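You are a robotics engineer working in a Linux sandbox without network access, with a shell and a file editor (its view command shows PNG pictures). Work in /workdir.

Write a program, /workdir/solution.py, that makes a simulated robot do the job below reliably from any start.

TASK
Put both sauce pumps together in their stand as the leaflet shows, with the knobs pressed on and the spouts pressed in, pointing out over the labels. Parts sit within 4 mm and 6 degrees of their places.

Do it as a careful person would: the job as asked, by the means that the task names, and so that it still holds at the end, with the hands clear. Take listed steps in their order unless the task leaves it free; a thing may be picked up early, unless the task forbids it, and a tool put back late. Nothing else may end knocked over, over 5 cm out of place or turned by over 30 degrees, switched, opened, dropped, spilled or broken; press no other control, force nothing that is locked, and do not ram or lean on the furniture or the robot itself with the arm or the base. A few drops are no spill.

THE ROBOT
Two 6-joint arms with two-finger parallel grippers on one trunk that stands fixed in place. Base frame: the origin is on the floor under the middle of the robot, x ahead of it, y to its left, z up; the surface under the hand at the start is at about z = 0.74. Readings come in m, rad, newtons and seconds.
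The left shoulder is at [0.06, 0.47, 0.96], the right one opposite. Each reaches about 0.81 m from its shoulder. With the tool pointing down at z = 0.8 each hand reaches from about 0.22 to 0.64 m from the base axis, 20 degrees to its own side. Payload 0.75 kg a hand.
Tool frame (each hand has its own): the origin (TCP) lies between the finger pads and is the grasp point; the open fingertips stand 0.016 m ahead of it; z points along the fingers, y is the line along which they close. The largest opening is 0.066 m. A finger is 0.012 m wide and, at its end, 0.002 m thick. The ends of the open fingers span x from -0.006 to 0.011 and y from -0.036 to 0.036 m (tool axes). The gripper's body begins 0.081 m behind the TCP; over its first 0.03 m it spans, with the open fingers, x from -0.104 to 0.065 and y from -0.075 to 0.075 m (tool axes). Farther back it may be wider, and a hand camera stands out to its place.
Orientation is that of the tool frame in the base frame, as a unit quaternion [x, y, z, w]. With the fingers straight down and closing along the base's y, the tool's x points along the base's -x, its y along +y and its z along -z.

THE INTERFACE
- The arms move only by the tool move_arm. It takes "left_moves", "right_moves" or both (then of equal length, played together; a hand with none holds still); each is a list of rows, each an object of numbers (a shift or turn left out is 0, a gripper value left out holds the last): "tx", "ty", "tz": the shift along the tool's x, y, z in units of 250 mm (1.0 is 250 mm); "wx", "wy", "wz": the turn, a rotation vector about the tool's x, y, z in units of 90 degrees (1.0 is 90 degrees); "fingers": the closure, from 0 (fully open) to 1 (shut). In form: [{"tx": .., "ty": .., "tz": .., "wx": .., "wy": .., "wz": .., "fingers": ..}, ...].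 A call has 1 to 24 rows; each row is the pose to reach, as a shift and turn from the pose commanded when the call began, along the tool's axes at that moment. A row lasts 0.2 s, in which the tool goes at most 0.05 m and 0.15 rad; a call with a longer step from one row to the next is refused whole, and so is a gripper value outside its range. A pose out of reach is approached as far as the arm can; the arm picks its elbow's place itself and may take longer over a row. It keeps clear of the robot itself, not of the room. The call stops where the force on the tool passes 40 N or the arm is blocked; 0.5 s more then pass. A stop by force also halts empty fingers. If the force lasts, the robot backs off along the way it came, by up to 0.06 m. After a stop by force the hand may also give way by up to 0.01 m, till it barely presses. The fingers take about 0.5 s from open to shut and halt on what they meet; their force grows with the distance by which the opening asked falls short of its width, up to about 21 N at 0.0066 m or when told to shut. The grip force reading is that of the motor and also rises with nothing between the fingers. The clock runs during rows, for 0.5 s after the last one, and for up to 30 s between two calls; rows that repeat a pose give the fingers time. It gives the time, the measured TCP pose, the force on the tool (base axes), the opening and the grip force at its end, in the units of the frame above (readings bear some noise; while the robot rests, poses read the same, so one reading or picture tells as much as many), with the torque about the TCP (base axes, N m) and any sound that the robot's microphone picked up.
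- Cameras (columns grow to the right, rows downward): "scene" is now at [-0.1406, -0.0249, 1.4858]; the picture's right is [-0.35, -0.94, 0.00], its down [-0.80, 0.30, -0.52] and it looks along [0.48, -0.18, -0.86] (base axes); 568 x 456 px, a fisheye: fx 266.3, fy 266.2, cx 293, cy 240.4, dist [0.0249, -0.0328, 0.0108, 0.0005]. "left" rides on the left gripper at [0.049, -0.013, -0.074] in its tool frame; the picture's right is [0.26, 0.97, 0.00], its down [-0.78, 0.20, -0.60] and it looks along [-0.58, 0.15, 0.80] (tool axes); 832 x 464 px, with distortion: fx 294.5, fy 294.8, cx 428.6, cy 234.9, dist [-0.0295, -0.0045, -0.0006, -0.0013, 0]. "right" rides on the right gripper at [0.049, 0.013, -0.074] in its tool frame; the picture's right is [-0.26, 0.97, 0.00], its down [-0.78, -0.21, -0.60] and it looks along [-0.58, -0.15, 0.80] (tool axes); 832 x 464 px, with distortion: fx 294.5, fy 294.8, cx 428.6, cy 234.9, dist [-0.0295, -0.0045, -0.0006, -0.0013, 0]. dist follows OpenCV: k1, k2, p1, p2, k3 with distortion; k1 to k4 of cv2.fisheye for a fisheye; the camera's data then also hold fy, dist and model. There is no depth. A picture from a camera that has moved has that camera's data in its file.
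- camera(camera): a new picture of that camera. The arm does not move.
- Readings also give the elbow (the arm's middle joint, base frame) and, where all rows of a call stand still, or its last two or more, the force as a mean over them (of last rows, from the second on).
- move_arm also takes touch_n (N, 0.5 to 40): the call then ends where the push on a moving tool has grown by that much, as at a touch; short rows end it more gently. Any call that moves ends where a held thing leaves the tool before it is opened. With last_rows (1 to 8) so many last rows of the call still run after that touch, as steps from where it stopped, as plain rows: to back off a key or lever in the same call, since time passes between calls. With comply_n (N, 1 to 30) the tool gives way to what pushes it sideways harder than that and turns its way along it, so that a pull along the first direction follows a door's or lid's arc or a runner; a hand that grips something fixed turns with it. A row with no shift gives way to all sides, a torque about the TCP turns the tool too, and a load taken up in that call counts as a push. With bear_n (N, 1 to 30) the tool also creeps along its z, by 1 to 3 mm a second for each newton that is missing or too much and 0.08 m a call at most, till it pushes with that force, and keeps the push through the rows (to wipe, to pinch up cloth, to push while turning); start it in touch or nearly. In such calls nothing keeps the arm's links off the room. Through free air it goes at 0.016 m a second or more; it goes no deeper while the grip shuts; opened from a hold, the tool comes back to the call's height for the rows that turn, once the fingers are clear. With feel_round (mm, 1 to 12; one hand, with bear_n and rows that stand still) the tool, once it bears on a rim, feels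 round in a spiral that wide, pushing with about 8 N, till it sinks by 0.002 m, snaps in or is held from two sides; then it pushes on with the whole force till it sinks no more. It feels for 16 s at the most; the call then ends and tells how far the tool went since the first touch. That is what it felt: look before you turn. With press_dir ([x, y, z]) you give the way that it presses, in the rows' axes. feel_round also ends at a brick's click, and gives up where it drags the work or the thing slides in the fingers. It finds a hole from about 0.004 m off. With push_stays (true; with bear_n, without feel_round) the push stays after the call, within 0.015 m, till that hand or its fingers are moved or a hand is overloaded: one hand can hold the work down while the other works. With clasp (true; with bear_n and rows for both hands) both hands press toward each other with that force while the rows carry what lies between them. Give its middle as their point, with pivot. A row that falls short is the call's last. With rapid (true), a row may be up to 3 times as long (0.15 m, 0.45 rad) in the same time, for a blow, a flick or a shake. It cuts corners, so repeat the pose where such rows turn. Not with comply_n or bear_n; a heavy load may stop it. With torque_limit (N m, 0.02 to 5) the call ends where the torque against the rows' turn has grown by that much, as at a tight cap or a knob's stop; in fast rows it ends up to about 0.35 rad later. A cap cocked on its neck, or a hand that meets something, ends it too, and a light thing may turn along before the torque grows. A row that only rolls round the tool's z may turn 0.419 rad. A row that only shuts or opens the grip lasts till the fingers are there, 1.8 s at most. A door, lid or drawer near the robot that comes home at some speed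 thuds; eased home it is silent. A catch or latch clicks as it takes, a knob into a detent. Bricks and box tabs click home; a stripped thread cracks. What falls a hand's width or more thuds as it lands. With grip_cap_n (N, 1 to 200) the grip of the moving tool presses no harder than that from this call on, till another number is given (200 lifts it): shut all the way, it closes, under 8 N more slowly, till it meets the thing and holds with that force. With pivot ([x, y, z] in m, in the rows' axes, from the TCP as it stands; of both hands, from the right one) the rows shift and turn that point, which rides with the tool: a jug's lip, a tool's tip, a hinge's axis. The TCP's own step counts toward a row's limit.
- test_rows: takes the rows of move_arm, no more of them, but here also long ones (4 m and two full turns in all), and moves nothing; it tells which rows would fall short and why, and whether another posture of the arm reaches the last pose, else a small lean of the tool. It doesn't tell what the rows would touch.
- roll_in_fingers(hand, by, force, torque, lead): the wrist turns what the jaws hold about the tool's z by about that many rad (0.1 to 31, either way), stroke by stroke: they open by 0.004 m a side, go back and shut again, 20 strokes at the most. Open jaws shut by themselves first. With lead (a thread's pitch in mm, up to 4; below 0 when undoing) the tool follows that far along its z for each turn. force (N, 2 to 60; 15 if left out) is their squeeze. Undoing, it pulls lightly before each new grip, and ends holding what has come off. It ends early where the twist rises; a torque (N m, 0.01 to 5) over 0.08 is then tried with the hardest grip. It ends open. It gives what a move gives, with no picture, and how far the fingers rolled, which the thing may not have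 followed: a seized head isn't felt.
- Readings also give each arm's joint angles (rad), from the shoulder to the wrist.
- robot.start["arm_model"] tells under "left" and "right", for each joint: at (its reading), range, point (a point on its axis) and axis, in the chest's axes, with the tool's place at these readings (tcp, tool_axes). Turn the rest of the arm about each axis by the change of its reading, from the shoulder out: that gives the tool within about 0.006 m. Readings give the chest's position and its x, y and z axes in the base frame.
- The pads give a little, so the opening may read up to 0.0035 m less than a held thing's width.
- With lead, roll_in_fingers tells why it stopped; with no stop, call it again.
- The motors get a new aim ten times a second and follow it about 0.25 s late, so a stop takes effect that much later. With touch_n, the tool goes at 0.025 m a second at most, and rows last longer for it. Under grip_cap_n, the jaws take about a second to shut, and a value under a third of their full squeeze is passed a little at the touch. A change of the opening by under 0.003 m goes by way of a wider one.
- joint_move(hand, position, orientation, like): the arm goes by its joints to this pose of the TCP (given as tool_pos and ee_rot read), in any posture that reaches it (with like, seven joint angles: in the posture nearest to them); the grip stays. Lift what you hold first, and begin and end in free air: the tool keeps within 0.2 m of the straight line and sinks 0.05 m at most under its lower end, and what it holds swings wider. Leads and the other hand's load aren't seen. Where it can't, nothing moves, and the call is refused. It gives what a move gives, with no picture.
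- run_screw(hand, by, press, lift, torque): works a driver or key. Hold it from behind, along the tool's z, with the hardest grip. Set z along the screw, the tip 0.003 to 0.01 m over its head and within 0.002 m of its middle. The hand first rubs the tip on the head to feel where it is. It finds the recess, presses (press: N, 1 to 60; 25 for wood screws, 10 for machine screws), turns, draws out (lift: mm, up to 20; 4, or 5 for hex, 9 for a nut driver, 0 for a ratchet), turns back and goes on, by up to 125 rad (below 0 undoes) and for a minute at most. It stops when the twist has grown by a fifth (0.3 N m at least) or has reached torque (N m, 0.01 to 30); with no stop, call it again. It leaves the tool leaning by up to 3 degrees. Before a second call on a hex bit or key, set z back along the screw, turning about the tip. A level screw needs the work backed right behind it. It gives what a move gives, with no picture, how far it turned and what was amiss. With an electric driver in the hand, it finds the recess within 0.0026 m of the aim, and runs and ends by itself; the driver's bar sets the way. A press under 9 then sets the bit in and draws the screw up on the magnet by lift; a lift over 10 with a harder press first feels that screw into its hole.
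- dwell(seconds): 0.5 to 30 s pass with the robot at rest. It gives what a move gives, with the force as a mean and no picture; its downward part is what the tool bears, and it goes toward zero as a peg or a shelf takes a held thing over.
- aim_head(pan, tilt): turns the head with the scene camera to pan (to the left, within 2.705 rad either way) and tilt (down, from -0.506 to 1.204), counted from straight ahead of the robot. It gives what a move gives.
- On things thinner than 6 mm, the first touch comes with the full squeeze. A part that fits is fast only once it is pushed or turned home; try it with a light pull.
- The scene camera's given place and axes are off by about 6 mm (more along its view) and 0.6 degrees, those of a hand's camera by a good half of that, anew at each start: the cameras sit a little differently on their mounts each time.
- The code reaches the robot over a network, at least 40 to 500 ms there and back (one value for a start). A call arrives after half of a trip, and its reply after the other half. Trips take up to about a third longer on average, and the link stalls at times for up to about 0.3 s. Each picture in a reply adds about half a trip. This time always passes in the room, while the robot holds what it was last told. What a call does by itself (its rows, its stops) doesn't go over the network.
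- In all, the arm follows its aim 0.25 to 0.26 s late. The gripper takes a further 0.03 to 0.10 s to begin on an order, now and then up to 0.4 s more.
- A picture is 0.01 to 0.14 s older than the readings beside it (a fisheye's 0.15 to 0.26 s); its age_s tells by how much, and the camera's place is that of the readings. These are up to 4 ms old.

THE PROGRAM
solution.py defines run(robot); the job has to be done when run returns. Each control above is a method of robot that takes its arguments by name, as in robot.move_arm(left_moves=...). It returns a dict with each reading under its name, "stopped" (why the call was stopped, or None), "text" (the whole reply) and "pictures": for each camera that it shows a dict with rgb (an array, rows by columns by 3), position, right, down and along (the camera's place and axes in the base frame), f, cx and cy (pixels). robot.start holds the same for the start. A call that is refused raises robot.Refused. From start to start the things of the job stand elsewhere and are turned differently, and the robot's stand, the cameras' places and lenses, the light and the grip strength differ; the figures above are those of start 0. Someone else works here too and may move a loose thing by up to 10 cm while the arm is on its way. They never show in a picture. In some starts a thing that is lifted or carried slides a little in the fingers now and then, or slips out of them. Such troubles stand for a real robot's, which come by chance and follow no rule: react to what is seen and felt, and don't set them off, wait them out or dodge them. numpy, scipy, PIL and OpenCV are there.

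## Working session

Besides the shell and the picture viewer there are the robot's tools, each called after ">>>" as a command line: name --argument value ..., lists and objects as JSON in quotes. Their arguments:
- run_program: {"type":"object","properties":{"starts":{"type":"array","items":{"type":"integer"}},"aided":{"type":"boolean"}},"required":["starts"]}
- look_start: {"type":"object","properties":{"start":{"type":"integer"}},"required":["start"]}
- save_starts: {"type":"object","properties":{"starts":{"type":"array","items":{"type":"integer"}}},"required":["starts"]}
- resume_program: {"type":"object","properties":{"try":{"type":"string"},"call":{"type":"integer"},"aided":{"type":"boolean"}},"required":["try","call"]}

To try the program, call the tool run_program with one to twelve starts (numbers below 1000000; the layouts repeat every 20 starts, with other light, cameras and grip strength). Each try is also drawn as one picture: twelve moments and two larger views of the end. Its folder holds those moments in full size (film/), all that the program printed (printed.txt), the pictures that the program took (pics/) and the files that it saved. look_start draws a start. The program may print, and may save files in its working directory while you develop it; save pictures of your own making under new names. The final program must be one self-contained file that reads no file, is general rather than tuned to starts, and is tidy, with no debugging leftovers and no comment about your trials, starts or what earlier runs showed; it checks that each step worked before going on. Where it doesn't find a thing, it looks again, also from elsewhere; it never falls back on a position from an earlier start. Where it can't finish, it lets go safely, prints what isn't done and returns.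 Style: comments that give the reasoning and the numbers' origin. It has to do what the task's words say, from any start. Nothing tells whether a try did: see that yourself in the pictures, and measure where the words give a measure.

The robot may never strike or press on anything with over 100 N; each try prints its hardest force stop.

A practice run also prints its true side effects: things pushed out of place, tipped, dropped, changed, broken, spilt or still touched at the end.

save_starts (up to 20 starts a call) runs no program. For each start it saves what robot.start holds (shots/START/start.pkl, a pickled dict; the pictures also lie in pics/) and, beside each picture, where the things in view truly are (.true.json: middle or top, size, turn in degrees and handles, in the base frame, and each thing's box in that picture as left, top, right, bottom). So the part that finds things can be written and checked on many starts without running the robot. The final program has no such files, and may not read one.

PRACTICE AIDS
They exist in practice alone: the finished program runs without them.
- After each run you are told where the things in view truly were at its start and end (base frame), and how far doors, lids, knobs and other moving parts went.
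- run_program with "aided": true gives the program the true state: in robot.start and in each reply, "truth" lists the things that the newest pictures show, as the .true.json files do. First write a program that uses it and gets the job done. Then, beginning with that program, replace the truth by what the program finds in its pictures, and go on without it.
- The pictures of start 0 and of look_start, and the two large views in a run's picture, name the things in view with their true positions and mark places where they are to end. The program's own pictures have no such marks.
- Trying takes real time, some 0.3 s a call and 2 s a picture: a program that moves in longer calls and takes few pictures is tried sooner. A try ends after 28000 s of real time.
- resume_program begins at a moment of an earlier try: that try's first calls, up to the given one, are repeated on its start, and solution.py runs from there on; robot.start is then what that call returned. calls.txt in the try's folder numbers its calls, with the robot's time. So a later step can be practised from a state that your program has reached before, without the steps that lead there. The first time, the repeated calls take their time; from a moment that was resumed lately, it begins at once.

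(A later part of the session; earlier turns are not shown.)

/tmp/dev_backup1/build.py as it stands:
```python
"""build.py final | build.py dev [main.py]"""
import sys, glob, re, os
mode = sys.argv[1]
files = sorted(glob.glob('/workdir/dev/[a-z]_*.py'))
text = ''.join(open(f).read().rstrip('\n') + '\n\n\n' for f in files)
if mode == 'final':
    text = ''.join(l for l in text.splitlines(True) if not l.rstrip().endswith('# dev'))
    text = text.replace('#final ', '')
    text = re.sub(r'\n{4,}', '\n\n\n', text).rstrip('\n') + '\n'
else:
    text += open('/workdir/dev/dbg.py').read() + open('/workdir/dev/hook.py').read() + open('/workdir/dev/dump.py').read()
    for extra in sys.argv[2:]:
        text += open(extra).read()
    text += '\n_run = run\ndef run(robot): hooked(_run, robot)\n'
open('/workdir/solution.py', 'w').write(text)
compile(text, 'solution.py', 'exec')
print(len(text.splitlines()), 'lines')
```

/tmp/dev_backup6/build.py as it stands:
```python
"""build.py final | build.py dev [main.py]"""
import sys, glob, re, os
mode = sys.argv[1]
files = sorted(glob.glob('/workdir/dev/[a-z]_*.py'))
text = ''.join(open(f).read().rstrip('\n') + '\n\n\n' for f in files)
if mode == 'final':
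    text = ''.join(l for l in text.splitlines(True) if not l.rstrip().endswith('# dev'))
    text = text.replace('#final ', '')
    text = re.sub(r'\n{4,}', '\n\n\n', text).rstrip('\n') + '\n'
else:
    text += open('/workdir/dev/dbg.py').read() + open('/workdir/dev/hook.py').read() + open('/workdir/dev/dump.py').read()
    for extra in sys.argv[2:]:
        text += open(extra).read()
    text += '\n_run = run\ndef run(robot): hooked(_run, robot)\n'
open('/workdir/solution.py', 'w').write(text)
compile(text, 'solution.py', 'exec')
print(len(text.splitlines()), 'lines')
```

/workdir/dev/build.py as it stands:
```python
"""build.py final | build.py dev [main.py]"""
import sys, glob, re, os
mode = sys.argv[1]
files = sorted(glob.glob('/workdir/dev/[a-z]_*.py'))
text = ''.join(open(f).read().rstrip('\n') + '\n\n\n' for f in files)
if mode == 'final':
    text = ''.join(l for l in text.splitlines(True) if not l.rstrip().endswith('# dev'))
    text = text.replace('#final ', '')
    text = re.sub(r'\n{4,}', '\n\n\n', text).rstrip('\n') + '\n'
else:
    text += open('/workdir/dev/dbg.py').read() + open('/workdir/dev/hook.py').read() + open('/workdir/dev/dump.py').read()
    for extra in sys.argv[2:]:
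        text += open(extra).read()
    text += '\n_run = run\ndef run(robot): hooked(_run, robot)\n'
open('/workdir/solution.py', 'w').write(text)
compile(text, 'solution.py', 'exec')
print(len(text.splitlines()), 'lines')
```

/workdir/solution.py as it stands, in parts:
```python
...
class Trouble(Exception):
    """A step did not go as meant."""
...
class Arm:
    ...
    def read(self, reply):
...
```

```bash
cd /workdir; cat dev/b_mesh.py dev/c_parts.py dev/f_bench.py
```

```text
# ---------------------------------------------------------------------------
# Shapes. Every thing is a set of skins, each stretched over a stack of rings.
# ---------------------------------------------------------------------------

GREY, BLUE, RED, YELLOW, BLACK, STEEL, WHITE = range(7)


class Mesh:
    """Four-sided faces and the edges between them, from (colour, rings in mm) pairs.

    Rings run anticlockwise and are stacked up the outside and down the inside."""

    def __init__(self, *skins, crease=32 * DEG, grain=2.5 * MM):
        quads, normals, colours, ends, sides = [], [], [], [], []
        for colour, rings in skins:
            a = np.asarray(rings, float) * MM
            b = np.roll(a, -1, axis=1)
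            q = np.stack([a[:-1], b[:-1], b[1:], a[1:]], axis=2)
            n = unit(np.cross(q[:, :, 2] - q[:, :, 0], q[:, :, 3] - q[:, :, 1]))
            quads.append(q.reshape(-1, 4, 3))
            normals.append(n.reshape(-1, 3))
            colours.append(np.full(n.shape[0] * n.shape[1], colour))
            ends += [np.stack([a[:-1], a[1:]], 2), np.stack([a[1:-1], b[1:-1]], 2)]
            sides += [np.stack([n, np.roll(n, 1, axis=1)], 2), np.stack([n[:-1], n[1:]], 2)]
        self.quads, self.normals, self.colours = map(np.concatenate, (quads, normals, colours))
        self.ends = np.concatenate([e.reshape(-1, 2, 3) for e in ends])
        self.sides = np.concatenate([s.reshape(-1, 2, 3) for s in sides])
        self.crease = (self.sides[:, 0] * self.sides[:, 1]).sum(1) < np.cos(crease)
        self.corners = self.quads[:, 0]
        self.middle = (self.corners.min(0) + self.corners.max(0)) / 2
        self.radius = np.linalg.norm(self.quads - self.middle, axis=2).max()
        # Points all over the skins, `grain` apart, for keeping clear of things.
        points = []
        for a, b, c, d in self.quads:
            u, v = (np.linspace(0, 1, int(max(norm(p - q), norm(r - s)) / grain) + 2)[:, None]
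                    for p, q, r, s in ((a, b, c, d), (a, d, b, c)))
            points.append(((a + u * (b - a))[:, None] * (1 - v) + (d + u * (c - d))[:, None] * v).reshape(-1, 3))
        points = np.concatenate(points)
        self.cloud = points[np.unique(np.round(points / grain * 1.4), axis=0, return_index=True)[1]]


def lathe(profile, x=0.0, n=28):
    """Rings of a round thing from (radius, height) pairs."""
    a = np.arange(n) * 2 * np.pi / n
    return [np.c_[x + r * np.cos(a), r * np.sin(a), np.full(n, z)] for r, z in profile]


def slab(profile, y=0.0, n=4):
    """Rings of a rounded rectangle from (half length, half width, corner radius, height)."""
    return [[(sx * (hx - r) + r * np.cos(a), y + sy * (hy - r) + r * np.sin(a), z)
             for k, (sx, sy) in enumerate([(1, 1), (-1, 1), (-1, -1), (1, -1)])
             for a in (k + np.linspace(0, 1, n)) * np.pi / 2] for hx, hy, r, z in profile]


def block(*levels):
    """Rings of a closed block from (x0, x1, y0, y1, height) rectangles."""
    rings = [np.array([(x1, y1, z), (x0, y1, z), (x0, y0, z), (x1, y0, z)]) for x0, x1, y0, y1, z in levels]
    return [np.tile(rings[0].mean(0), (4, 1))] + rings + [np.tile(rings[-1].mean(0), (4, 1))]


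def pipe(path, radius, square_to, n):
    """Rings of a pipe along a path that never runs in the direction `square_to`."""
    path = np.array(path, float)
    ahead = unit(np.gradient(path, axis=0))
    first = unit(np.cross(square_to, ahead))
    a = np.arange(n)[:, None] * 2 * np.pi / n
    rings = [p + radius * (np.cos(a) * u + np.sin(a) * np.cross(t, u)) for p, t, u in zip(path, ahead, first)]
    return [np.tile(path[0], (n, 1))] + rings + [np.tile(path[-1], (n, 1))]


# Sizes in mm, measured from close pictures of the parts. Each part's frame has
# its origin in the middle of its foot and z up; x runs away from the labels.

def tray_mesh(outward):
    """The tray with its nests; the origin is on its floor."""
    rim = slab([(0, 0, 0, -4), (164, 134, 11, -4), (165, 135, 11.5, 8.3), (164, 134, 10.5, 9.8),
                (163, 133, 9.5, 8.3), (162, 132, 8.5, 0), (0, 0, 0, 0)], 5 * outward, n=6)
    ring = lathe([(15.7, -1), (15.7, 10), (12.7, 10), (12.7, 0)])
    tee = lathe([(7.5, -1), (7.5, 12), (0, 12)], n=20)
    socket = lathe([(8.5, -1), (8.5, 11), (0, 11)], 21.5, 20)
    post = lathe([(3.5, -1), (3.5, 39.5), (0, 39.5)], -3.5, 12)
    nests = [("piston", ring), ("ball", tee), ("spout", socket), ("spout", post)]
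    return Mesh((BLUE, rim), *[(BLUE, rings + KINDS[kind].nest * [1, outward, 1]) for kind, rings in nests],
                grain=4 * MM)


def stand_mesh():
    walls = [block((-62, -46, -100, 100, 0), (-62, -46, -100, 100, 46.8), (-62, -61.7, -100, 100, 49.9)),
             block((46, 62, -100, 100, 0), (46, 62, -100, 100, 46.8), (61.7, 62, -100, 100, 49.9)),
             block((-46, 46, -21, 21, 0), (-46, 46, -21, 21, 45.8), (-46, 46, -18.2, 18.2, 50)),
             block((-46, 46, 79, 100, 0), (-46, 46, 79, 100, 45.8), (-46, 46, 81.8, 100, 50)),
             block((-46, 46, -100, -79, 0), (-46, 46, -100, -79, 45.8), (-46, 46, -100, -81.8, 50)),
             block((-46, 46, -80, 80, 0), (-46, 46, -80, 80, 8))]
    labels = [(colour, block((-62.2, -61, y, y + 80, 15), (-62.2, -61, y, y + 80, 41)))
              for colour, y in ((RED, 10), (YELLOW, -90))]
    return Mesh(*[(STEEL, wall) for wall in walls], *labels, crease=20 * DEG, grain=3 * MM)


def jar_mesh(colour):
    wall = slab([(0, 0, 0, 0), (45, 28, 3.3, 0), (45, 28, 3.3, 94.2), (44.2, 27.2, 2.5, 95),
                 (42.6, 25.6, 1, 95), (42.6, 25.6, 1, 3), (0, 0, 0, 3)])
    seat = lathe([(21.9, 3), (21.9, 24), (21.1, 24), (16.6, 19.5), (16.6, 4), (0, 4)])
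    return Mesh((colour, wall), (colour, seat))


def barrel_mesh(_):
    return Mesh((STEEL, lathe([(0, 0), (15.2, 0), (16, 0.8), (16, 87.6), (14.5, 88), (12.5, 86.4), (12.5, 4), (0, 4)])))


def ball_mesh(_):
    return Mesh((WHITE, lathe([(8 * np.sin(a), 8 - 8 * np.cos(a)) for a in np.linspace(0, np.pi, 13)], n=24)))


def spring_mesh(_):
    """Seen from above or from close by, the coils merge into a tube."""
    wall = [(10.25, 0), (11.1, 0.4), (11.4, 1.2), (11.4, 34.8), (11.1, 35.6), (10.25, 36),
            (9.4, 35.6), (9.1, 34.8), (9.1, 1.2), (9.4, 0.4), (10.25, 0)]
    return Mesh((STEEL, lathe(wall)), crease=np.pi)


def coil_mesh(_):
    """A spring that lies shows its six turns of 2.5 mm wire between two closed rings."""
    t = np.linspace(0, 1, 85)
    coil = np.c_[-10.25 * np.sin(12 * np.pi * t), 10.25 * np.cos(12 * np.pi * t), 1.25 + 33.5 * t]
    rings = [lathe([(10.25 + 1.25 * np.sin(a), z - 1.25 * np.cos(a)) for a in np.linspace(0, 2 * np.pi, 7)], n=20)
             for z in (1.25, 34.75)]
    return Mesh(*[(STEEL, wire) for wire in (pipe(coil, 1.25, UP, 6), *rings)], crease=np.pi)


def piston_mesh(colour):
    return Mesh((colour, lathe([(0, 0), (12, 0), (12, 18), (5.9, 18), (5.9, 71.5), (3.9, 72),
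                                (3.9, 79.7), (2.6, 81), (0, 81)])))


def lid_mesh(_):
    plate = block((-46.2, 46.2, -29.4, 29.4, 7), (-46.2, 46.2, -29.4, 29.4, 10.7))
    # Four wedges underneath lead the lid into the jar from up to 3 mm off.
    wedges = [block((-36.2, 36.2, 22.1, 22.5, 0), (-36.2, 36.2, 22.1, 25, 7)),
              block((38.8, 39.2, -19.2, 19.2, 0), (38.8, 42, -19.2, 19.2, 7))]
    wedges += [np.array(wedge) * [-1, -1, 1] for wedge in wedges]
    guide = lathe([(12, 9), (12, 24.7), (6.9, 24.7), (6.9, 10.7)])
    socket = lathe([(8.9, 9), (8.9, 22.9), (6.2, 22.9), (4.6, 21.2), (4.6, 13), (0, 13)], -31.2)
    return Mesh(*[(STEEL, rings) for rings in (plate, *wedges, guide, socket)])


def spout_mesh(_):
    bend = [(-7 + 7 * np.cos(a), 0, 34.8 + 7 * np.sin(a)) for a in np.linspace(0, np.pi / 2, 5)]
    nozzle = [(-35.8, 0, 41.8), (-38.2, 0, 41.4), (-40.2, 0, 40.2), (-41.7, 0, 38.3), (-46.2, 0, 30.2)]
    stem = lathe([(0, 0), (3.5, 0), (4.5, 1), (4.5, 9), (7.3, 9), (7.3, 25.5), (5.8, 27), (0, 27)], n=24)
    return Mesh((STEEL, stem), (STEEL, pipe([(0, 0, 26)] + bend + nozzle, 4.5, (0, 1, 0), 16)))


def knob_mesh(colour):
    return Mesh((colour, lathe([(0, 0), (8.9, 0), (8.9, 12.8), (16, 12.8), (16, 21.8), (13, 25), (0, 25)])))


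# The azimuths from which the fingers can take a round place, two flat sides, or an end wall.
ROUND, FLAT, ENDWISE = np.arange(-180, 180, 15) * DEG, np.array([-180, 0]) * DEG, np.array([-90, 90]) * DEG


class Kind:
    """What there is to know about one kind of part; lengths are given in mm, angles in degrees.

    nest: its place in a tray, y counting outward.
    base, seat: the kind of thing that it goes into, and where.
    slack: the spread of its pose in that seat, from the gaps round it.
    grips: places for the pads, each as x, z, the width there and the azimuths. It is fitted by the
        first; the others serve if it has fallen over.
    gates: the narrow places on the way to the seat, each as the kind of thing that it meets,
        the height on that thing, and the depth past it at which the part's foot is surely through.
    drop: how far it has to fall, as the fingers do not fit into the barrel.
    snaps: whether it is pressed home.
    turns: how many turns look alike; 0 if it is round.
    stands, lies: the ways in which its shape lets it rest on a flat surface, fit for use or not,
        as rotation vectors.
    lying_mesh: its looks when it lies, if they differ."""

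    def __init__(self, mesh, nest, base, seat, slack, grips, gates,
                 drop=0, snaps=False, turns=0, stands=((0, 0, 0),), lies=(), lying_mesh=None):
        self.mesh, self.lying_mesh = mesh, lying_mesh or mesh
        self.base, self.drop, self.snaps, self.turns = base, drop * MM, snaps, turns
        self.nest, self.seat, self.slack = np.array(nest, float), np.array(seat) * MM, spread(*slack)
        self.grips = [(np.array([x, 0, z]) * MM, width * MM, azimuths) for x, z, width, azimuths in grips]
        self.gates = [(kind, height * MM, depth * MM) for kind, height, depth in gates]
        self.stands, self.lies = ([turn(np.array(vector) * DEG) for vector in ways] for ways in (stands, lies))


# In the leaflet's order.
KINDS = {
    "jar": Kind(jar_mesh, nest=(85, 75, 0), base="stand", seat=(0, 50, 8), slack=(0.7, 0.2, 0.2, 0.7),
                grips=[(x, z, 56, FLAT) for z in (82, 48, 15) for x in (0, -30, 30)]
                + [(x, 87, 2.4, ENDWISE) for x in (-43.8, 43.8)],
                gates=[("stand", 50, 38)], turns=2, lies=[(90, 0, 0), (0, 90, 0), (0, 180, 0)]),
    "barrel": Kind(barrel_mesh, nest=(110, 0, 0), base="jar", seat=(0, 0, 4), slack=(0.5, 0.2, 0.8, 0.01),
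                   grips=[(0, z, 31.5, ROUND) for z in (78, 55, 33, 10)],
                   gates=[("jar", 95, 5), ("jar", 24, 16)], lies=[(0, 90, 0), (0, 180, 0)]),
    "ball": Kind(ball_mesh, nest=(-110, -75, 10), base="barrel", seat=(0, 0, 4), slack=(0.5, 0.2, 0.01, 0.01),
                 grips=[(0, 10.5, 16, ROUND)], gates=[("barrel", 88, -5)], drop=83),
    "spring": Kind(spring_mesh, nest=(-35, -75, 0), base="barrel", seat=(0, 0, 22), slack=(0.7, 0.2, 0.5, 0.01),
                   grips=[(0, z, 22, ROUND) for z in (29, 18, 7)], gates=[("barrel", 88, 5)], drop=52,
                   stands=[(0, 0, 0), (0, 180, 0)], lies=[(0, 90, 0), (90, 0, 0)], lying_mesh=coil_mesh),
    "piston": Kind(piston_mesh, nest=(100, -75, 0), base="barrel", seat=(0, 0, 58), slack=(0.5, 1, 3, 0.01),
                   grips=[(0, 63, 12, ROUND), (0, 35, 12, ROUND), (0, 10, 24, ROUND)],
                   gates=[("barrel", 88, 26)], lies=[(0, 98.5, 0)]),
    "lid": Kind(lid_mesh, nest=(-60, 75, 0), base="jar", seat=(0, 0, 88), slack=(0.6, 0.4, 0.3, 0.7),
                grips=[(0, 22, 24, ROUND)] + [(x, 9, 58.8, FLAT) for x in (0, -30, 30)],
                gates=[("piston", 81, 18), ("jar", 95, 4)], turns=1, lies=[(0, 176, 0), (140, 0, 0), (-140, 0, 0)]),
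    "spout": Kind(spout_mesh, nest=(25.5, -7, 2), base="lid", seat=(-31.2, 0, 13.3), slack=(0.3, 0.5, 1, 4),
                  grips=[(0, 21, 14.6, ROUND), (0, 31, 9, ROUND)], gates=[("lid", 22.9, 8.6)], snaps=True, turns=1,
                  stands=[], lies=[(94, 0, 0), (-94, 0, 0)]),
    "knob": Kind(knob_mesh, nest=(-100, -7, 0), base="piston", seat=(0, 0, 72), slack=(0.3, 0.5, 1, 0.01),
                 grips=[(0, z, 32, ROUND) for z in (21, 17, 13)], gates=[("piston", 81, 8)], snaps=True,
                 lies=[(0, 61, 0), (0, 90, 0), (0, 180, 0)]),
}


def finger_meshes(sign):
    """The tip of a finger, and the rest of it, with y counted from its pad."""
    def part(*levels):
        return block(*[(x0, x1, *sorted((sign * y0, sign * y1)), z) for x0, x1, y0, y1, z in levels])
    waist = (-16.4, 18.7, 4.1, 19.5, -30)
    return (Mesh((BLACK, part(waist, (-1.1, 9, 0.1, 1.1, 15.8))[1:]), crease=np.pi),
            Mesh((BLACK, part((-28, 28, 4, 42, -81), (-27, 29, 4, 38, -50), waist)), grain=6 * MM))


def body_mesh():
    """The gripper's housing, its camera and the bracket opposite, in the tool's frame."""
    boxes = [(-32, 32, -75, 75, -130, -81), (-40, 40, -35, 35, -210, -130),
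             (32, 66, -28, 28, -105, -78), (-125, -32, -28, 28, -150, -96)]
    return Mesh(*[(BLACK, block((*box[:4], box[4]), (*box[:4], box[5]))) for box in boxes], grain=10 * MM)


# ---------------------------------------------------------------------------
# The bench: what stands where, kept up to date by looking.
# ---------------------------------------------------------------------------

TABLE = 0.74
COLOURS = {"left": ("red", RED), "right": ("yellow", YELLOW)}  # the leaflet: ketchup on the left
OTHER = {"left": "right", "right": "left"}
LEVEL = spread(1, 0.01, 0.01, 1)  # a thing that stands where it was last seen


class Part(Thing):
    """A part of the pump on one side of the stand."""

    def __init__(self, kind, side, tray):
        self.kind, self.side, self.tray, self.done = kind, side, tray, False
        self.doubt, self.snapped = LEVEL, False
        self.facts = KINDS[kind]
        colour_name, colour = COLOURS[side]
        outward = 1 if tray.name.startswith("left") else -1
        self.lying_mesh = self.facts.lying_mesh(colour)
        super().__init__(f"{kind} of the {colour_name} pump", self.facts.mesh(colour),
                         pose(self.facts.nest * [1, outward, 1] * MM), tray)

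    @property
    def mesh(self):
        return self.lying_mesh if self.parent is None and not self.upright() else self.shape

    def upright(self):
        return tilt_of(self.T) < 20 * DEG


class Gate:
    """A narrow place on a part's way: the part's foot has to pass a point of another thing."""

    def __init__(self, part, thing, height, depth):
        self.part, self.thing, self.depth = part, thing, depth
        self.point = np.r_[part.seat[:2, 3] * (thing is part.base), height]

    def at(self):
        return apply(self.thing.T, self.point)

    def rise(self):
        """How far the part is above its seat when it comes to the gate."""
        return (self.at() - apply(self.part.base.T, self.part.seat[:3, 3]))[2]


class Bench:
    def __init__(self, robot):
        self.robot = robot
        self.arms = {side: Arm(robot, side) for side in COLOURS}
        for side, arm in self.arms.items():
            arm.partner = self.arms[OTHER[side]]
        self.trays = {side: Thing(side + " tray", tray_mesh(arm.outward)) for side, arm in self.arms.items()}
        self.stand = Thing("stand", stand_mesh())
        # Pistons and knobs come in the tray of the other pump's jar.
        self.parts = {(kind, side): Part(kind, side, self.trays[OTHER[side] if kind in ("piston", "knob") else side])
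                      for kind in KINDS for side in COLOURS}
        for (kind, side), part in self.parts.items():
            part.base = self.parts.get((part.facts.base, side), self.stand)
            part.seat = pose(part.facts.seat * [1, self.arms[side].outward, 1])
            part.gates = [Gate(part, self.parts.get((met, side), self.stand), height, depth)
                          for met, height, depth in part.facts.gates]

    def idle(self):
        return [arm for arm in self.arms.values() if arm.held is None]

    def holder(self, part):
        return next((arm for arm in self.arms.values() if arm.held is part), None)

    def fixtures(self):
        return [t for t in (*self.trays.values(), self.stand, *self.parts.values()) if t is self.stand or not t.lost]

    def things(self):
        return self.fixtures() + [t for arm in self.arms.values() for t in (arm.tool, *arm.tips, *arm.stubs)]

    def scene_view(self):
        picture = self.robot.camera(camera="scene")["pictures"]["scene"]
        return View(picture, Thing("scene camera", None, camera_pose(picture)))

    def find_trays(self, view):
        """The trays are the two large blue patches on the table."""
        spots = grid((0.35, 0.003), (0.65, 0.003)) + [0.6, 0]
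        shape = (len(np.unique(spots[:, 0])), -1)
        uv = view.project(np.c_[spots, np.full(len(spots), TABLE + 8 * MM)]).reshape(*shape, 2)
        blue = (sample(view.tints[..., 0], uv) > 0.5).astype(np.uint8)
        blue = cv2.morphologyEx(blue, cv2.MORPH_OPEN, np.ones((3, 3)))
        _, labels, stats, _ = cv2.connectedComponentsWithStats(blue)
        large = np.argsort(-stats[1:, cv2.CC_STAT_AREA])[:2] + 1
        # At least a third of a tray's 330 x 270 mm must show.
        if len(large) < 2 or stats[large[1], cv2.CC_STAT_AREA] * 0.003 ** 2 < 0.03:
            raise Trouble("the trays are not in view")
        patches = sorted((spots[labels.ravel() == k] for k in large), key=lambda p: -p[:, 1].mean())
        for (side, tray), patch in zip(self.trays.items(), patches):
            middle, _, angle = cv2.minAreaRect(patch.astype(np.float32))
            tray.T = pose((*middle, TABLE + 4 * MM), yaw=((angle + 45) % 90 - 45) * DEG)
            tray.T = tray.T @ pose((0, -5 * MM * self.arms[side].outward, 0))

    def hunt(self, views, thing, trials, shifts, doubt, width=3.0, least=0.4):
        """Try a thing at each of some poses with each of some shifts.

        The best is kept if the pictures show at least a share of its edges."""
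        last, ranked, fits = thing.T, [], []
        others = [t for t in self.things() if not t.rides_on(thing)]
        targets = [thing] + [t for t in self.fixtures() if t.rides_on(thing) and t is not thing]
        floors = list(self.trays.values())
        for T in trials:
            thing.T, poses = T, all_shifted(T, shifts)
            scores = sum(search(view, targets, targets + floors, thing, poses, width) for view in views)
            ranked.append((scores.max(), poses[scores.argmax()]))
        for _, T in sorted(ranked, key=lambda pair: -pair[0])[:8 + len(ranked) // 25]:
            thing.T = T
            share, weight = support(fit(views, targets, targets + others, {thing: doubt}, (round(2 * width), 3)))
            # A few edges may match by chance, and up to a third of many.
            fits.append(((share - 0.33) * weight, share * weight / (weight + 10), thing.T))
        _, share, T = max(fits, key=lambda result: result[0])
        note('hunt', thing.name, len(trials), 'trials', np.array([f[1] for f in fits]), round(share, 2), apply(T, thing.mesh.middle) * 1000, np.degrees([tilt_of(T), yaw_of(T)]))  # dev
        thing.T = T  # dev
        show('hunt', views, find_edges(views, targets, targets + others, 3))  # dev
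        thing.T = T if share > least else last
        return share > least

    def find_stand(self, view):
        """Try the stand all over the table between the trays; its labels mark its front."""
        middle = (self.trays["left"].at + self.trays["right"].at) / 2
        trials = [pose((*middle[:2], TABLE), yaw=yaw) for yaw in np.arange(-60, 61, 6) * DEG]
        return self.hunt([view], self.stand, trials, grid((0.24, 0.006), (0.2, 0.006), (0, 1)),
                         spread(6, 0.01, 0.01, 5), width=2.0)

    def calibrate(self, arm, view):
        """Find how the camera sits on its mount from the open fingertips in its picture."""
        camera, tips, given = arm.camera, list(arm.tips), arm.mount
        poses = [camera.parent.T @ shifted(given, shift) for shift in grid(*[(9 * MM, 1.5 * MM)] * 3)]
        camera.T = poses[search(view, tips, tips, camera, poses, width=4.0).argmax()]
        found = fit([view], tips, tips, {camera: spread(3, 3, 0.35, 0.35)}, (10, 5, 3), {camera: given})
        if support(found)[0] < 0.6:
            raise Trouble(f"the {arm.side} camera does not show its fingers")

    def orient(self, arm, view, targets, turns=9.0):
        """Find a hand that may be several degrees off: its joints' zeros are not yet known."""
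        T = arm.tool.T
        for half, step, width in ((turns, 1.5, 6.0), (2.0, 0.5, 3.0)):
            axes = arm.camera.T[:3, :3]
            poses = [nudged(arm.camera.T, np.r_[0, 0, 0, axes @ angles * DEG])
                     for angles in grid((half, step), (half, step), (half, 2 * step))]
            best = poses[search(view, targets, self.things(), arm.camera, poses, width).argmax()]
            arm.tool.T = best @ inv(arm.camera.local)
        return fit([view], targets, self.things(), {arm.tool: spread(12, 12, 5, 5)}, (12, 6, 3), {arm.tool: T})

    def look(self, arms, near, needed=(), loose=(), reaches=(12, 5, 3)):
        """Take pictures with these hands; fit them and the `loose` things to what is near a place.

        Returns the matches. Nothing is learnt from pictures that do not show the `needed` things."""
        self.views, loose = [arm.view() for arm in arms], dict(loose)
        targets = [t for t in self.fixtures() if norm(apply(t.T, t.mesh.middle) - near) < 0.1 + t.mesh.radius]
        # The stand may get nudged against the trays, so only the one in question is the measure.
        anchor, trays = needed[0].root if needed else None, []
        if anchor in (self.stand, *self.trays.values()) and anchor not in loose:
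            targets = [t for t in targets if t.root is anchor or t in needed]
            if anchor is self.stand:  # a held part may hide most of it; the trays then steady the fit
                trays = list(self.trays.values())
        seated = [part for part in self.parts.values() if part.done and part in targets]
        # Near the place of its last picture, a hand is four times as well known as far from it.
        free = {arm.tool: spread(3, 3, 0.8, 0.8) * min(1, 0.25 + span(arm.sightings[-1][1], arm.tool.T) / 0.2)
                for arm in arms}
        free |= {t: t.facts.slack for t in seated} | {tray: spread(1.5, 0.7, 0.15, 0.3) for tray in trays} | loose
        before = {thing: thing.local for thing in free}
        found = fit(self.views, targets + trays, self.things(), free, reaches, {t: t.seat for t in seated})
        for t in free:  # dev
            if t not in seated + trays or t in needed: note('   ', t.name.ljust(26), tw(twist_between(before[t] if t.parent is None else t.parent.T @ before[t], t.T)), 'sd', tw(DOUBT[t]), np.array(support([e for e in found if (e.view.camera.rides_on(t) if t.name.endswith('hand') else e.thing is t or e.thing.parent is t and t.mesh is None)])))  # dev
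        note('    needed', *[f'{t.name} {np.array(support(found, *[u for u in targets if u.rides_on(t)]))}' for t in needed])  # dev
        show('look', self.views, found)  # dev
        dump_look(self, self.views, f'look{CALLS[0]:04d}.pkl', before)  # dev
        for tray in trays:
            tray.local = before[tray]
        for thing in needed:
            share, weight = support(found, thing, *[t for t in targets if t.rides_on(thing)])
            # By chance, up to a tenth of a part's edges match, and up to 0.3 of the stand's straight
            # grey ones. A thing that is all but hidden has the benefit of the doubt.
            if (share * weight + 1) / (weight + 2) < (0.36 if thing is self.stand else 0.22):
                for moved, local in before.items():
                    moved.local = local
                raise Missing(thing)
        for arm in arms:
            arm.learn()
        return found

    def survey(self, aside):
        """Find trays and stand from the head, then closely with the hands, which also places these.

        `aside` (m) shifts all points of view."""
        for arm in self.arms.values():
            arm.jump(pose(arm.shoulder + [0.28, 0, 0.04], tool_axes(0, 0)))
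        # From the head, the middle of the table lies 0.85 rad below level.
        self.robot.aim_head(pan=5 * aside, tilt=0.85)
        scene = self.scene_view()
        self.find_trays(scene)
        trays = list(self.trays.values())
        fit([scene], trays + list(self.parts.values()), [t for t in self.things() if t is not self.stand],
            {tray: spread(10, 0.01, 0.01, 5) for tray in trays}, (6, 3))
        if not self.find_stand(scene):
            raise Trouble("the stand is not in view")

        views, sightings = [], {side: [] for side in self.arms}
        for side, arm in self.arms.items():
            tray = self.trays[side]
            own = [tray] + [part for part in self.parts.values() if part.tray is tray]
            arm.move(pose((*(tray.at[:2] - [0.12, aside]), 0.98), tool_axes(0, 0)))
            view = arm.view()
            self.calibrate(arm, view)
            found = self.orient(arm, view, own)
            for over_stand in (False, True):
                if over_stand:
                    place = (0.38 + aside, self.stand.at[1] + 0.1 * arm.outward, 0.96)
                    arm.move(pose(place, tool_axes(-0.3 * arm.outward, 0.1)))
                    view = arm.view()
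                    found = self.orient(arm, view, self.fixtures(), turns=3.0)
                note('survey', side, np.array(support(found)), np.array(support(found, self.stand)))  # dev
                if support(found)[0] < 0.35:
                    raise Trouble(f"the {side} camera does not show the trays")
                arm.learn()
                views.append(view)
                sightings[side].append((arm.q, arm.leave_behind(view)))
            arm.move(pose((0.36, tray.at[1], 0.99), tool_axes(0, 0)))
        free = {view.camera.parent: spread(8, 8, 2, 2) for view in views} | {scene.camera: spread(8, 8, 0.6, 0.6)}
        free |= {thing: spread(8, 0.01, 0.01, 2) for thing in trays + [self.stand]}
        found = fit(views + [scene], self.fixtures(), self.fixtures(), free, (8, 4, 3))
        for side, arm in self.arms.items():
            arm.learn([(q, tool.T) for q, tool in sightings[side]])
            arm.rest = np.zeros(6)
            arm.read(arm.reply)
        show('survey', views + [scene], found)  # dev
```

```bash
cd /workdir; cat dev/d_vis.py; sed -n '/corners, holds = /,/Well within/p' dev/h_work.py; cat dev/hook.py
```

```text
# ---------------------------------------------------------------------------
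# Vision: the edges that the shapes would show are matched to those of the
# pictures, and the poses of cameras and things are fitted to the matches.
# ---------------------------------------------------------------------------

class Thing:
    """Something with a pose T; with a parent, `local` is its pose in the parent's frame."""

    def __init__(self, name, mesh=None, local=None, parent=None):
        self.name, self.shape, self.parent, self.lost = name, mesh, parent, False
        self.local = np.eye(4) if local is None else local

    @property
    def mesh(self):
        return self.shape

    @property
    def T(self):
        return self.local if self.parent is None else self.parent.T @ self.local

    @T.setter
    def T(self, T):
        self.local = T if self.parent is None else inv(self.parent.T) @ T

    @property
    def at(self):
        return self.T[:3, 3]

    @property
    def root(self):
        return self if self.parent is None else self.parent.root

    def rest_on(self, parent):
        T = self.T
        self.parent = parent
        self.T = T

    def rides_on(self, other):
        return self is other or (self.parent is not None and self.parent.rides_on(other))


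class View:
    """A picture, with the thing that stands for its camera."""

    def __init__(self, picture, camera):
        self.camera, self.hand = camera, []
        self.focus = np.array([picture["f"], picture.get("fy", picture["f"])])
        self.centre = np.array([picture["cx"], picture["cy"]])
        self.dist = np.array(picture["dist"], float)
        self.fisheye = picture["model"] == "fisheye"
        self.rgb = picture["rgb"]
        self.size = np.array(self.rgb.shape[1::-1])
        self.usable = np.pad(np.ones(self.size[::-1] - 4, bool), 2)
        image = cv2.GaussianBlur(self.rgb.astype(np.float32), (0, 0), 0.7)
        # Most of the room is grey, so the median colour tells the camera's cast.
        cast = np.median(image[::4, ::4] / (image[::4, ::4].mean(2, keepdims=True) + 1), axis=(0, 1))
        image /= np.clip(cast / cast.mean(), 0.9, 1.1)
        self.image = image
        r, g, b = image.transpose(2, 0, 1)
        level = image.max(2) + 15
        # How blue, red, yellow and black each pixel is: about 1 on such things and 0 on grey.
        tints = [(b - r) / level / 0.5, (r - np.maximum(g, b)) / level / 0.55 - 2 * np.maximum(g - b, 0) / level,
                 (np.minimum(g, r) - b) / level / 0.5, 2 - 2 * level / np.percentile(level[::4, ::4], 70)]
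        self.tints = np.clip(np.dstack(tints), 0, 1)
        self.blurred = functools.cache(lambda width: (cv2.GaussianBlur(self.tints, (0, 0), width / 2),
                                                      cv2.GaussianBlur(np.log(image.mean(2) + 25), (0, 0), width / 3)))

    def pixels(self, p):
        """Pixels of points given in the camera's frame."""
        depth = np.maximum(p[..., 2], 1e-4)
        x, y = p[..., 0] / depth, p[..., 1] / depth
        r2, k = x * x + y * y, self.dist
        if self.fisheye:
            r = np.sqrt(r2) + 1e-9
            t = np.arctan(r)
            scale = t * (1 + t ** 2 * (k[0] + t ** 2 * (k[1] + t ** 2 * (k[2] + t ** 2 * k[3])))) / r
            x, y = x * scale, y * scale
        else:
            r2 = np.minimum(r2, 4.0)  # the polynomial folds back far outside the picture
            scale = 1 + r2 * (k[0] + r2 * (k[1] + r2 * k[4])) + 2 * (x * k[3] + y * k[2])
            x, y = x * scale + r2 * k[3], y * scale + r2 * k[2]
        return np.stack([x * self.focus[0] + self.centre[0], y * self.focus[1] + self.centre[1]], -1)

    def project(self, points):
        return self.pixels(apply(inv(self.camera.T), points))

    def inside(self, uv):
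        return self.usable[tuple(uv[..., k].clip(0, self.size[k] - 1).astype(int) for k in (1, 0))]

    def blank(self, things):
        """Leave out the picture within 3 pixels of these things."""
        uv = self.project(np.concatenate([apply(t.T, t.mesh.cloud) for t in things]))
        u, v = uv[self.inside(uv)].round().astype(int).T
        marks = np.zeros(self.usable.shape, np.uint8)
        marks[v, u] = 1
        self.usable &= cv2.dilate(marks, cv2.getStructuringElement(cv2.MORPH_ELLIPSE, (7, 7))) == 0


def sample(image, uv):
    uv = uv.astype(np.float32)
    return cv2.remap(image, uv[..., 0], uv[..., 1], cv2.INTER_LINEAR, borderMode=cv2.BORDER_REPLICATE)


def cast(view, things, rays):
    """Distance, colour, normal and thing number of what unit rays from the camera meet first."""
    depth, colour = np.full(len(rays), 9.0), np.full(len(rays), GREY)
    normal, owner = np.zeros((len(rays), 3)), np.full(len(rays), -1)
    for number, thing in enumerate(things):
        mesh, T = thing.mesh, inv(thing.T) @ view.camera.T
        eye, d = T[:3, 3], rays @ T[:3, :3].T
        to_middle = mesh.middle - eye
        along = np.maximum(d @ to_middle, 0)
        near = np.flatnonzero(to_middle @ to_middle - along ** 2 < mesh.radius ** 2)
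        offset = ((mesh.quads[:, 0] - eye) * mesh.normals).sum(1)
        front = np.flatnonzero(offset < -1e-9)
        if not len(near) or not len(front):
            continue
        q = mesh.quads[front] - eye
        fences = np.cross(q, np.roll(q, -1, axis=1)).astype(np.float32)
        within = np.ones((len(near), len(front)), bool)
        for k in range(4):
            within &= d[near].astype(np.float32) @ fences[:, k].T <= 1e-11
        ray, face = np.nonzero(within)
        ray, face = near[ray], front[face]
        reach = offset[face] / np.minimum((d[ray] * mesh.normals[face]).sum(1), -1e-9)
        order = np.argsort(-reach)
        order = order[reach[order] < depth[ray[order]]]
        ray, face = ray[order], face[order]
        depth[ray], colour[ray], owner[ray] = reach[order], mesh.colours[face], number
        normal[ray] = mesh.normals[face] @ T[:3, :3]
    return depth, colour, normal, owner


class Edges:
    """Points on the edges that a thing would show in a view, and the colours on either side."""

    def __init__(self, view, thing, things, spacing=3.0, most=500):
        self.view, self.thing = view, thing
        mesh, T = thing.mesh, inv(view.camera.T) @ thing.T
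        facing = (mesh.sides * (inv(T)[:3, 3] - mesh.ends[:, :1])).sum(2) > 0
        outline = facing[:, 0] != facing[:, 1]
        shown = np.flatnonzero(outline | (mesh.crease & facing.all(1)))
        ends = apply(T, mesh.ends[shown])
        length = np.linalg.norm(unit(ends[:, 0]) - unit(ends[:, 1]), axis=1) * view.focus[0]
        total = np.cumsum(length)
        marks = np.arange(0.0, total[-1], max(spacing, total[-1] / most / 2))
        k = np.searchsorted(total, marks)
        share = (1 - (total[k] - marks) / length[k])[:, None]
        p = ends[k, 0] * (1 - share) + ends[k, 1] * share
        keep = (p[:, 2] > 0.4 * np.linalg.norm(p, axis=1)) & view.inside(view.pixels(p))
        p, k, share = p[keep], k[keep], share[keep]
        ray = unit(p)
        across = unit(np.cross(ray, ends[k, 1] - ends[k, 0])) / view.focus[0]
        offsets = (0, -0.4, 0.4, -2.0, 2.0)
        hits = cast(view, things, unit(np.concatenate([ray + o * across for o in offsets])))
        depth, colour, normal, owner = (h.reshape(len(offsets), len(p), *h.shape[1:]) for h in hits)
        distance = np.linalg.norm(p, axis=1)
        # An edge counts if nothing hides it, no finger is beside it, and its two sides differ.
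        differ = ((colour[3] != colour[4]) | ((normal[1] * normal[2]).sum(1) < 0.9)
                  | (np.abs(depth[1] - depth[2]) > 4 * MM))
        keep = ((depth[0] > distance - 0.8 * MM) & differ & (colour[1] == colour[3]) & (colour[2] == colour[4])
                & (owner[1:3] == things.index(thing)).any(0))
        if mesh.colours[0] != BLACK:
            keep &= (colour != BLACK).all(0)
        self.edge, self.share = shown[k[keep]], share[keep]
        self.points = apply(inv(T), p[keep])
        self.uv = view.pixels(p[keep])
        self.normal = unit(view.pixels(ray[keep] + across[keep]) - self.uv)
        self.colours = colour[3:, keep]
        # Expected change of the tints across the edge.
        self.change = np.eye(7)[self.colours[1]][:, 1:5] - np.eye(7)[self.colours[0]][:, 1:5]
        self.weight = np.where(self.colours[0] != self.colours[1], 1.0, 0.35)

    def match(self, reach, count=5):
        """Find the likeliest edges of the picture within `reach` pixels along each normal."""
        steps = np.arange(-reach - 2.5, reach + 3, 0.5)
        uv = self.uv[:, None] + steps[:, None] * self.normal[:, None]
        along = self.normal[:, None, ::-1] * [1.2, -1.2]
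        lines = [sample(self.view.image, uv + k * along) for k in (-1, 0, 1)]
        line = sum(lines) / 3
        slope = np.linalg.norm(line[:, 6:-4] - line[:, 4:-6], axis=2)
        slant = np.linalg.norm(lines[2] - lines[0], axis=2)[:, 5:-5] / 2.4
        contrast = np.maximum(slope - 1.5 * slant - 1.0, 0) / (line[:, 5:-5].max(2) + 30)
        tints = sample(self.view.tints, uv)
        change = tints[:, 10:] - tints[:, :-10]
        tinted = self.change.any(1)[:, None]
        agreed = (change * self.change[:, None]).sum(2) / np.maximum(np.abs(self.change).sum(1), 1)[:, None]
        plain = np.clip(1.2 - 1.5 * np.abs(change[..., :3]).max(2), 0.1, 1)
        # Steel mirrors the blue of the tray that it stands on.
        mirrored = (np.sort(self.colours, axis=0).T == [BLUE, STEEL]).all(1)[:, None]
        fitting = np.where(tinted, np.clip(agreed * 2.2, 0.6 * mirrored, 1), plain)
        score = (contrast / (contrast + 0.04) * fitting * self.view.inside(uv[:, 5:-5]))[:, 1:-1]
        before, peak, after = slope[:, :-2], slope[:, 1:-1], slope[:, 2:]
        score *= (peak > before) & (peak >= after)
        offset = steps[6:-6] + 0.25 * (after - before) / np.maximum(2 * peak - before - after, 1e-6)
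        best = np.argsort(-score, axis=1)[:, :count]
        self.offsets, self.scores = np.take_along_axis(offset, best, 1), np.take_along_axis(score, best, 1)

    def moved(self, points=None):
        """How far the points now lie along their normals from where they were sampled."""
        points = apply(self.thing.T, self.points) if points is None else points
        return ((self.view.project(points) - self.uv) * self.normal).sum(-1)

    def pull(self, blur):
        """Offset to the matched edge and its weight, shared softly among the candidates."""
        gaps = self.offsets - self.moved()[:, None]
        shares = self.scores * np.exp(-0.5 * (gaps / blur) ** 2)
        total = shares.sum(1)
        return (shares * gaps).sum(1) / (total + 1e-9), self.weight * total / (total + 0.25)

    def slopes(self):
        """Points in the base frame, and how their offsets change as they shift."""
        points = apply(self.thing.T, self.points)
        now = self.moved(points)
        return points, np.stack([self.moved(points + 1e-5 * e) - now for e in np.eye(3)], 1) / 1e-5

    def support(self):
        """Weight of the points that lie on an edge of the picture, and of all points."""
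        gaps = self.offsets - self.moved()[:, None]
        found = (np.minimum(self.scores / 0.35, 1) * np.exp(-0.5 * (gaps / 0.9) ** 4)).max(1)
        return np.array([found @ self.weight, self.weight.sum()])


def find_edges(views, targets, things, reach, **options):
    found = [Edges(view, thing, things + view.hand, **options) for view in views for thing in targets]
    found = [edges for edges in found if len(edges.points)]
    for edges in found:
        edges.match(reach)
    return found


def fit(views, targets, things, free, reaches=(8, 3), expected=None):
    """Fit the poses in `free` (thing: spread) so that the targets' edges meet the pictures'.

    Each pose is held toward its expected one (by default the one it has) by its spread, which
    counts along the axes of what the thing rests on. Returns the matches."""
    expected = {thing: thing.local for thing in free} | (expected or {})
    frames = [np.eye(3) if thing.parent is None else thing.parent.T[:3, :3] for thing in free]
    stiffness = block_diag(*[axes / part ** 2 @ axes.T
                             for axes, both in zip(frames, free.values()) for part in (both[:3], both[3:])])
    for reach in reaches:
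        found = find_edges(views, targets, things, reach, spacing=3.0 if reach < 5 else 5.0)
        for blur in np.geomspace(reach * 0.6, max(0.7, reach * 0.18), 7):
            H = stiffness.copy()
            g = stiffness @ np.concatenate([
                twist_between(t.T, expected[t] if t.parent is None else t.parent.T @ expected[t]) for t in free])
            for edges in found:
                gap, weight = edges.pull(blur)
                points, slopes = edges.slopes()
                J = np.concatenate([(edges.thing.rides_on(t) - edges.view.camera.rides_on(t))
                                    * np.c_[slopes, np.cross(points - t.at, slopes)] for t in free], axis=1)
                # Neighbouring points err together, so each counts as less sure than its blur.
                weighted = J.T * weight / (2 * blur) ** 2
                H += weighted @ J
                g += weighted @ gap
            step = np.linalg.solve(H, g).reshape(-1, 6)
            for thing, twist in sorted(zip(free, step), key=lambda pair: -sum(map(pair[0].rides_on, free))):
                thing.T = nudged(thing.T, twist)
    DOUBT.update(zip(free, np.sqrt(np.diag(np.linalg.inv(H))).reshape(-1, 6)))  # dev
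    return found


def support(found, *things):
    """Share of the things' expected edges that the pictures show, and their weight."""
    seen, total = sum((e.support() for e in found if not things or e.thing in things), np.zeros(2))
    return seen / max(total, 1e-9), total


def search(view, targets, things, mover, poses, width=3.0):
    """Scores of many poses of `mover` (a thing or the camera), which must differ little in turn.

    Edges between colours score by the change of tint across them, others by their contrast."""
    found = [Edges(view, thing, things, spacing=4.0, most=100) for thing in targets]
    points = np.concatenate([apply(e.thing.T, e.points) for e in found])
    if len(points) < 8:
        return np.zeros(len(poses))
    normal, change, weight = (np.concatenate([getattr(e, name) for e in found]) for name in ("normal", "change", "weight"))
    change = change / np.maximum(np.abs(change).sum(1, keepdims=True), 1)
    tinted = change.any(1)
    tints, shades = view.blurred(width)
    moves = np.asarray(poses) @ inv(mover.T)
    if view.camera.rides_on(mover):
        moves = np.linalg.inv(moves)
    scores = []
    for some in np.array_split(inv(view.camera.T) @ moves, len(moves) // 2000 + 1):
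        uv = view.pixels(points @ some[:, :3, :3].transpose(0, 2, 1) + some[:, None, :3, 3])
        agreed = np.einsum("ijk,jk->ij", sample(tints, uv + width * normal) - sample(tints, uv - width * normal), change)
        across, along = (np.abs(sample(shades, uv + step) - sample(shades, uv - step))
                         for step in (normal * width / 2, normal[:, ::-1] * [width / 2, -width / 2]))
        contrast = (across - along) / (across + along + 0.1)
        scores.append((np.where(tinted, agreed, contrast) * view.inside(uv)) @ weight / weight.sum())
    return np.concatenate(scores)


def all_shifted(T, shifts):
    poses = np.tile(T, (len(shifts), 1, 1))
    poses[:, :3, 3] += shifts
    return poses


def grid(*ranges):
    """All combinations of values within each (half width, step) of zero."""
    axes = [np.arange(-(half // step), half // step + 1) * step for half, step in ranges]
    return np.stack(np.meshgrid(*axes, indexing="ij"), -1).reshape(-1, len(axes))


    corners, holds = [np.array([-62, 100 * arm.outward, 28]) * MM for arm in arms], []
    for arm, corner in zip(arms, corners):
        # Turned so, the open hand stays 20 mm from the pump, and one finger reaches 15 mm round
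        # the corner when the other meets the stand's end.
        axes = tool_axes(-77 * DEG * arm.outward, 35 * DEG)
        hook, prop = (axes @ (CORNERS[0] + [0, sign * arm.outward * OPEN / 2, 0]) for sign in (-1, 1))
        holds.append(pose(corner - [hook[0], *prop[1:]], axes))
    clear = [shifted(hold, [-0.012, 0.02 * arm.outward, 0]) for arm, hold in zip(arms, holds)]
    for arm, hold, beside in zip(arms, holds, clear):
        arm.fingers(OPEN)
        travel(bench, arm, stand.T @ beside)
        bench.look([arm], stand.at, [stand])
        arm.move(stand.T @ shifted(hold, [-0.008, 0, 0]), stand.T @ hold, step=0.01)
    # Well within the 5 cm and 30 degrees allowed, and no farther than the arms easily reach.

import pickle, time, os, traceback
np.set_printoptions(precision=2, suppress=True, linewidth=220)
LOG = []
DOUBT = {}
CALLS = [0]
TRUTH = []
NOW = [0.0]
T0 = time.time()
class Logged:
    def __init__(s, robot): s._r = robot; s.start = robot.start; s.Refused = robot.Refused
    def __getattr__(s, name):
        if name.startswith('_'): raise AttributeError(name)
        f = getattr(s._r, name)
        def call(**k):
            r = f(**k); CALLS[0] += 1
            NOW[0] = r.get('t', NOW[0])
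            LOG.append((CALLS[0], name, k, {a: b for a, b in r.items() if a != 'pictures'}))
            if 'truth' in r: TRUTH[:] = [r['truth']]
            for line in r.get('text', '').splitlines():
                if any(w in line for w in ('sound', 'click', 'thud', 'stopped', 'short', 'left the', 'heard')): note('!!!', line)
            return r
        return call
    def __getstate__(s): return {}
def note(*a):
    with open('notes.txt', 'a') as f: print(f'[{CALLS[0]} t={NOW[0]:.0f} r={time.time()-T0:.0f}]', *a, file=f)
def tw(v): return np.r_[np.asarray(v[:3]) / MM, np.asarray(v[3:]) / DEG]
def show(tag, views, found):
    for i, v in enumerate(views):
        cv2.imwrite(f'o{CALLS[0]:04d}_{tag}_{i}.jpg'.replace(' ', '_'), overlay(v, found, 1.5), [cv2.IMWRITE_JPEG_QUALITY, 85])
def hooked(f, robot):
    try: f(Logged(robot))
    except Exception: note(traceback.format_exc()); print(traceback.format_exc()[-300:])
    finally: pickle.dump(LOG, open('log.pkl', 'wb'))

def save(bench):
    st = dict(home=bench.home, calls=CALLS[0], start=bench.robot.start, things={t.name: (t.parent and t.parent.name, t.local, {k: v for k, v in vars(t).items() if k in ('done', 'seat', 'doubt', 'lost', 'snapped')}) for t in bench.fixtures()},
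              arms={s: {k: v for k, v in vars(a).items() if k in ('offsets', 'rest', 'sightings', 'command', 'adrift', 'opening', 'reply')} | {'cam': a.camera.local} for s, a in bench.arms.items()})
    for a in st['arms'].values(): a['reply'] = {k: v for k, v in a['reply'].items() if k != 'pictures'}
    pickle.dump(st, open(f'state{CALLS[0]:04d}.pkl', 'wb')); note('saved state')
STATE = [None]
def restore(bench):
    st = STATE[0]
    if st is None: return False
    bench.home = st['home']
    names = {t.name: t for t in bench.fixtures()}
    for n, (p, local, more) in st['things'].items():
        names[n].parent = names.get(p); names[n].local = local; vars(names[n]).update(more)
    for s, d in st['arms'].items():
        a = bench.arms[s]; a.camera.local = d.pop('cam'); vars(a).update(d); a.read(a.reply)
    return True
def hooked(f, robot):
    r = Logged(robot)
    if os.path.exists('/workdir/dev/resume.txt') and (robot.start.get('t', 1) > 0.5):
        STATE[0] = pickle.load(open(open('/workdir/dev/resume.txt').read().strip(), 'rb'))
        r.start = STATE[0]['start']; CALLS[0] = STATE[0]['calls']
    try: f(r)
    except Exception: note(traceback.format_exc()); print(traceback.format_exc()[-300:])
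    finally: pickle.dump(LOG, open('log.pkl', 'wb')); note('cpu', round(time.process_time()))

def true_places(bench):
    if not TRUTH: return ''
    st = [t for t in TRUTH[0] if t['name'] == 'pump stand']
    if not st: return TRUTH[0]
    T = inv(pose(np.array(st[0]['centre']) - UP * 0.025, yaw=(st[0]['yaw'] + 90) * DEG))
    return '; '.join(f"{t['name'].replace('pump ', '')} {np.round(apply(T, t['centre']) * 1000).astype(int)} t{t['tilt']} z{round((t['foot_top_z'][0] - .74) * 1000)}-{round((t['foot_top_z'][1] - .74) * 1000)}" for t in TRUTH[0] if 'centre' in t and t is not st[0] and norm(apply(T, t['centre'])[:2]) < 0.11)

def truth_now(bench):
    note('  truth', true_places(bench))
    if TRUTH: note('  all', '; '.join(f"{t['name'].replace('pump ', '')} {np.round(np.array(t['centre']) * 1000).astype(int)} t{t.get('tilt')}" for t in TRUTH[0] if 'centre' in t and (t.get('tilt') or 0) > 2))
```

```bash
cd /workdir; cat > /tmp/e50.py <<'EOF'
exec(open('/tmp/ed.py').read())
s=open('/workdir/dev/a_head.py').read()
head='''"""Put two sauce pumps together in their stand.

The leaflet's order is: jars (red on the left), barrels, balls, springs, pistons, lids, spouts, knobs.

The parts fit with about a millimetre to spare, while the hands lie several millimetres and degrees from
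their readings. So the program keeps a model of the bench, with a shape for each thing, and measures by
fitting that model's edges to the hands' pictures. Each picture also teaches it the joints' offsets.

1. Survey: find the trays and the stand, and the cameras' true places.
2. Draw the stand within easy reach of both hands.
3. For each part, one hand fetches it while the other watches from the side. The part is lined up
   before each narrow place, lowered, pressed home if it snaps in, let go and then inspected.
4. Push the stand back to where it stood, inspect both pumps once more, and park the hands.

A step that fails raises Trouble. The program then looks for what has slipped or been moved, and takes
the step again from where things are.
"""

'''
if not s.startswith('"""'): open('/workdir/dev/a_head.py','w').write(head+s)
EOF
python /tmp/e50.py; python dev/build.py final; awk 'length>120' solution.py | wc -l; python -m pyflakes solution.py 2>&1 | head; grep -n "note(\|dump_\|show(\|truth\|DOUBT" solution.py
```

```text
2019 lines
7
python3.13: No module named pyflakes
```

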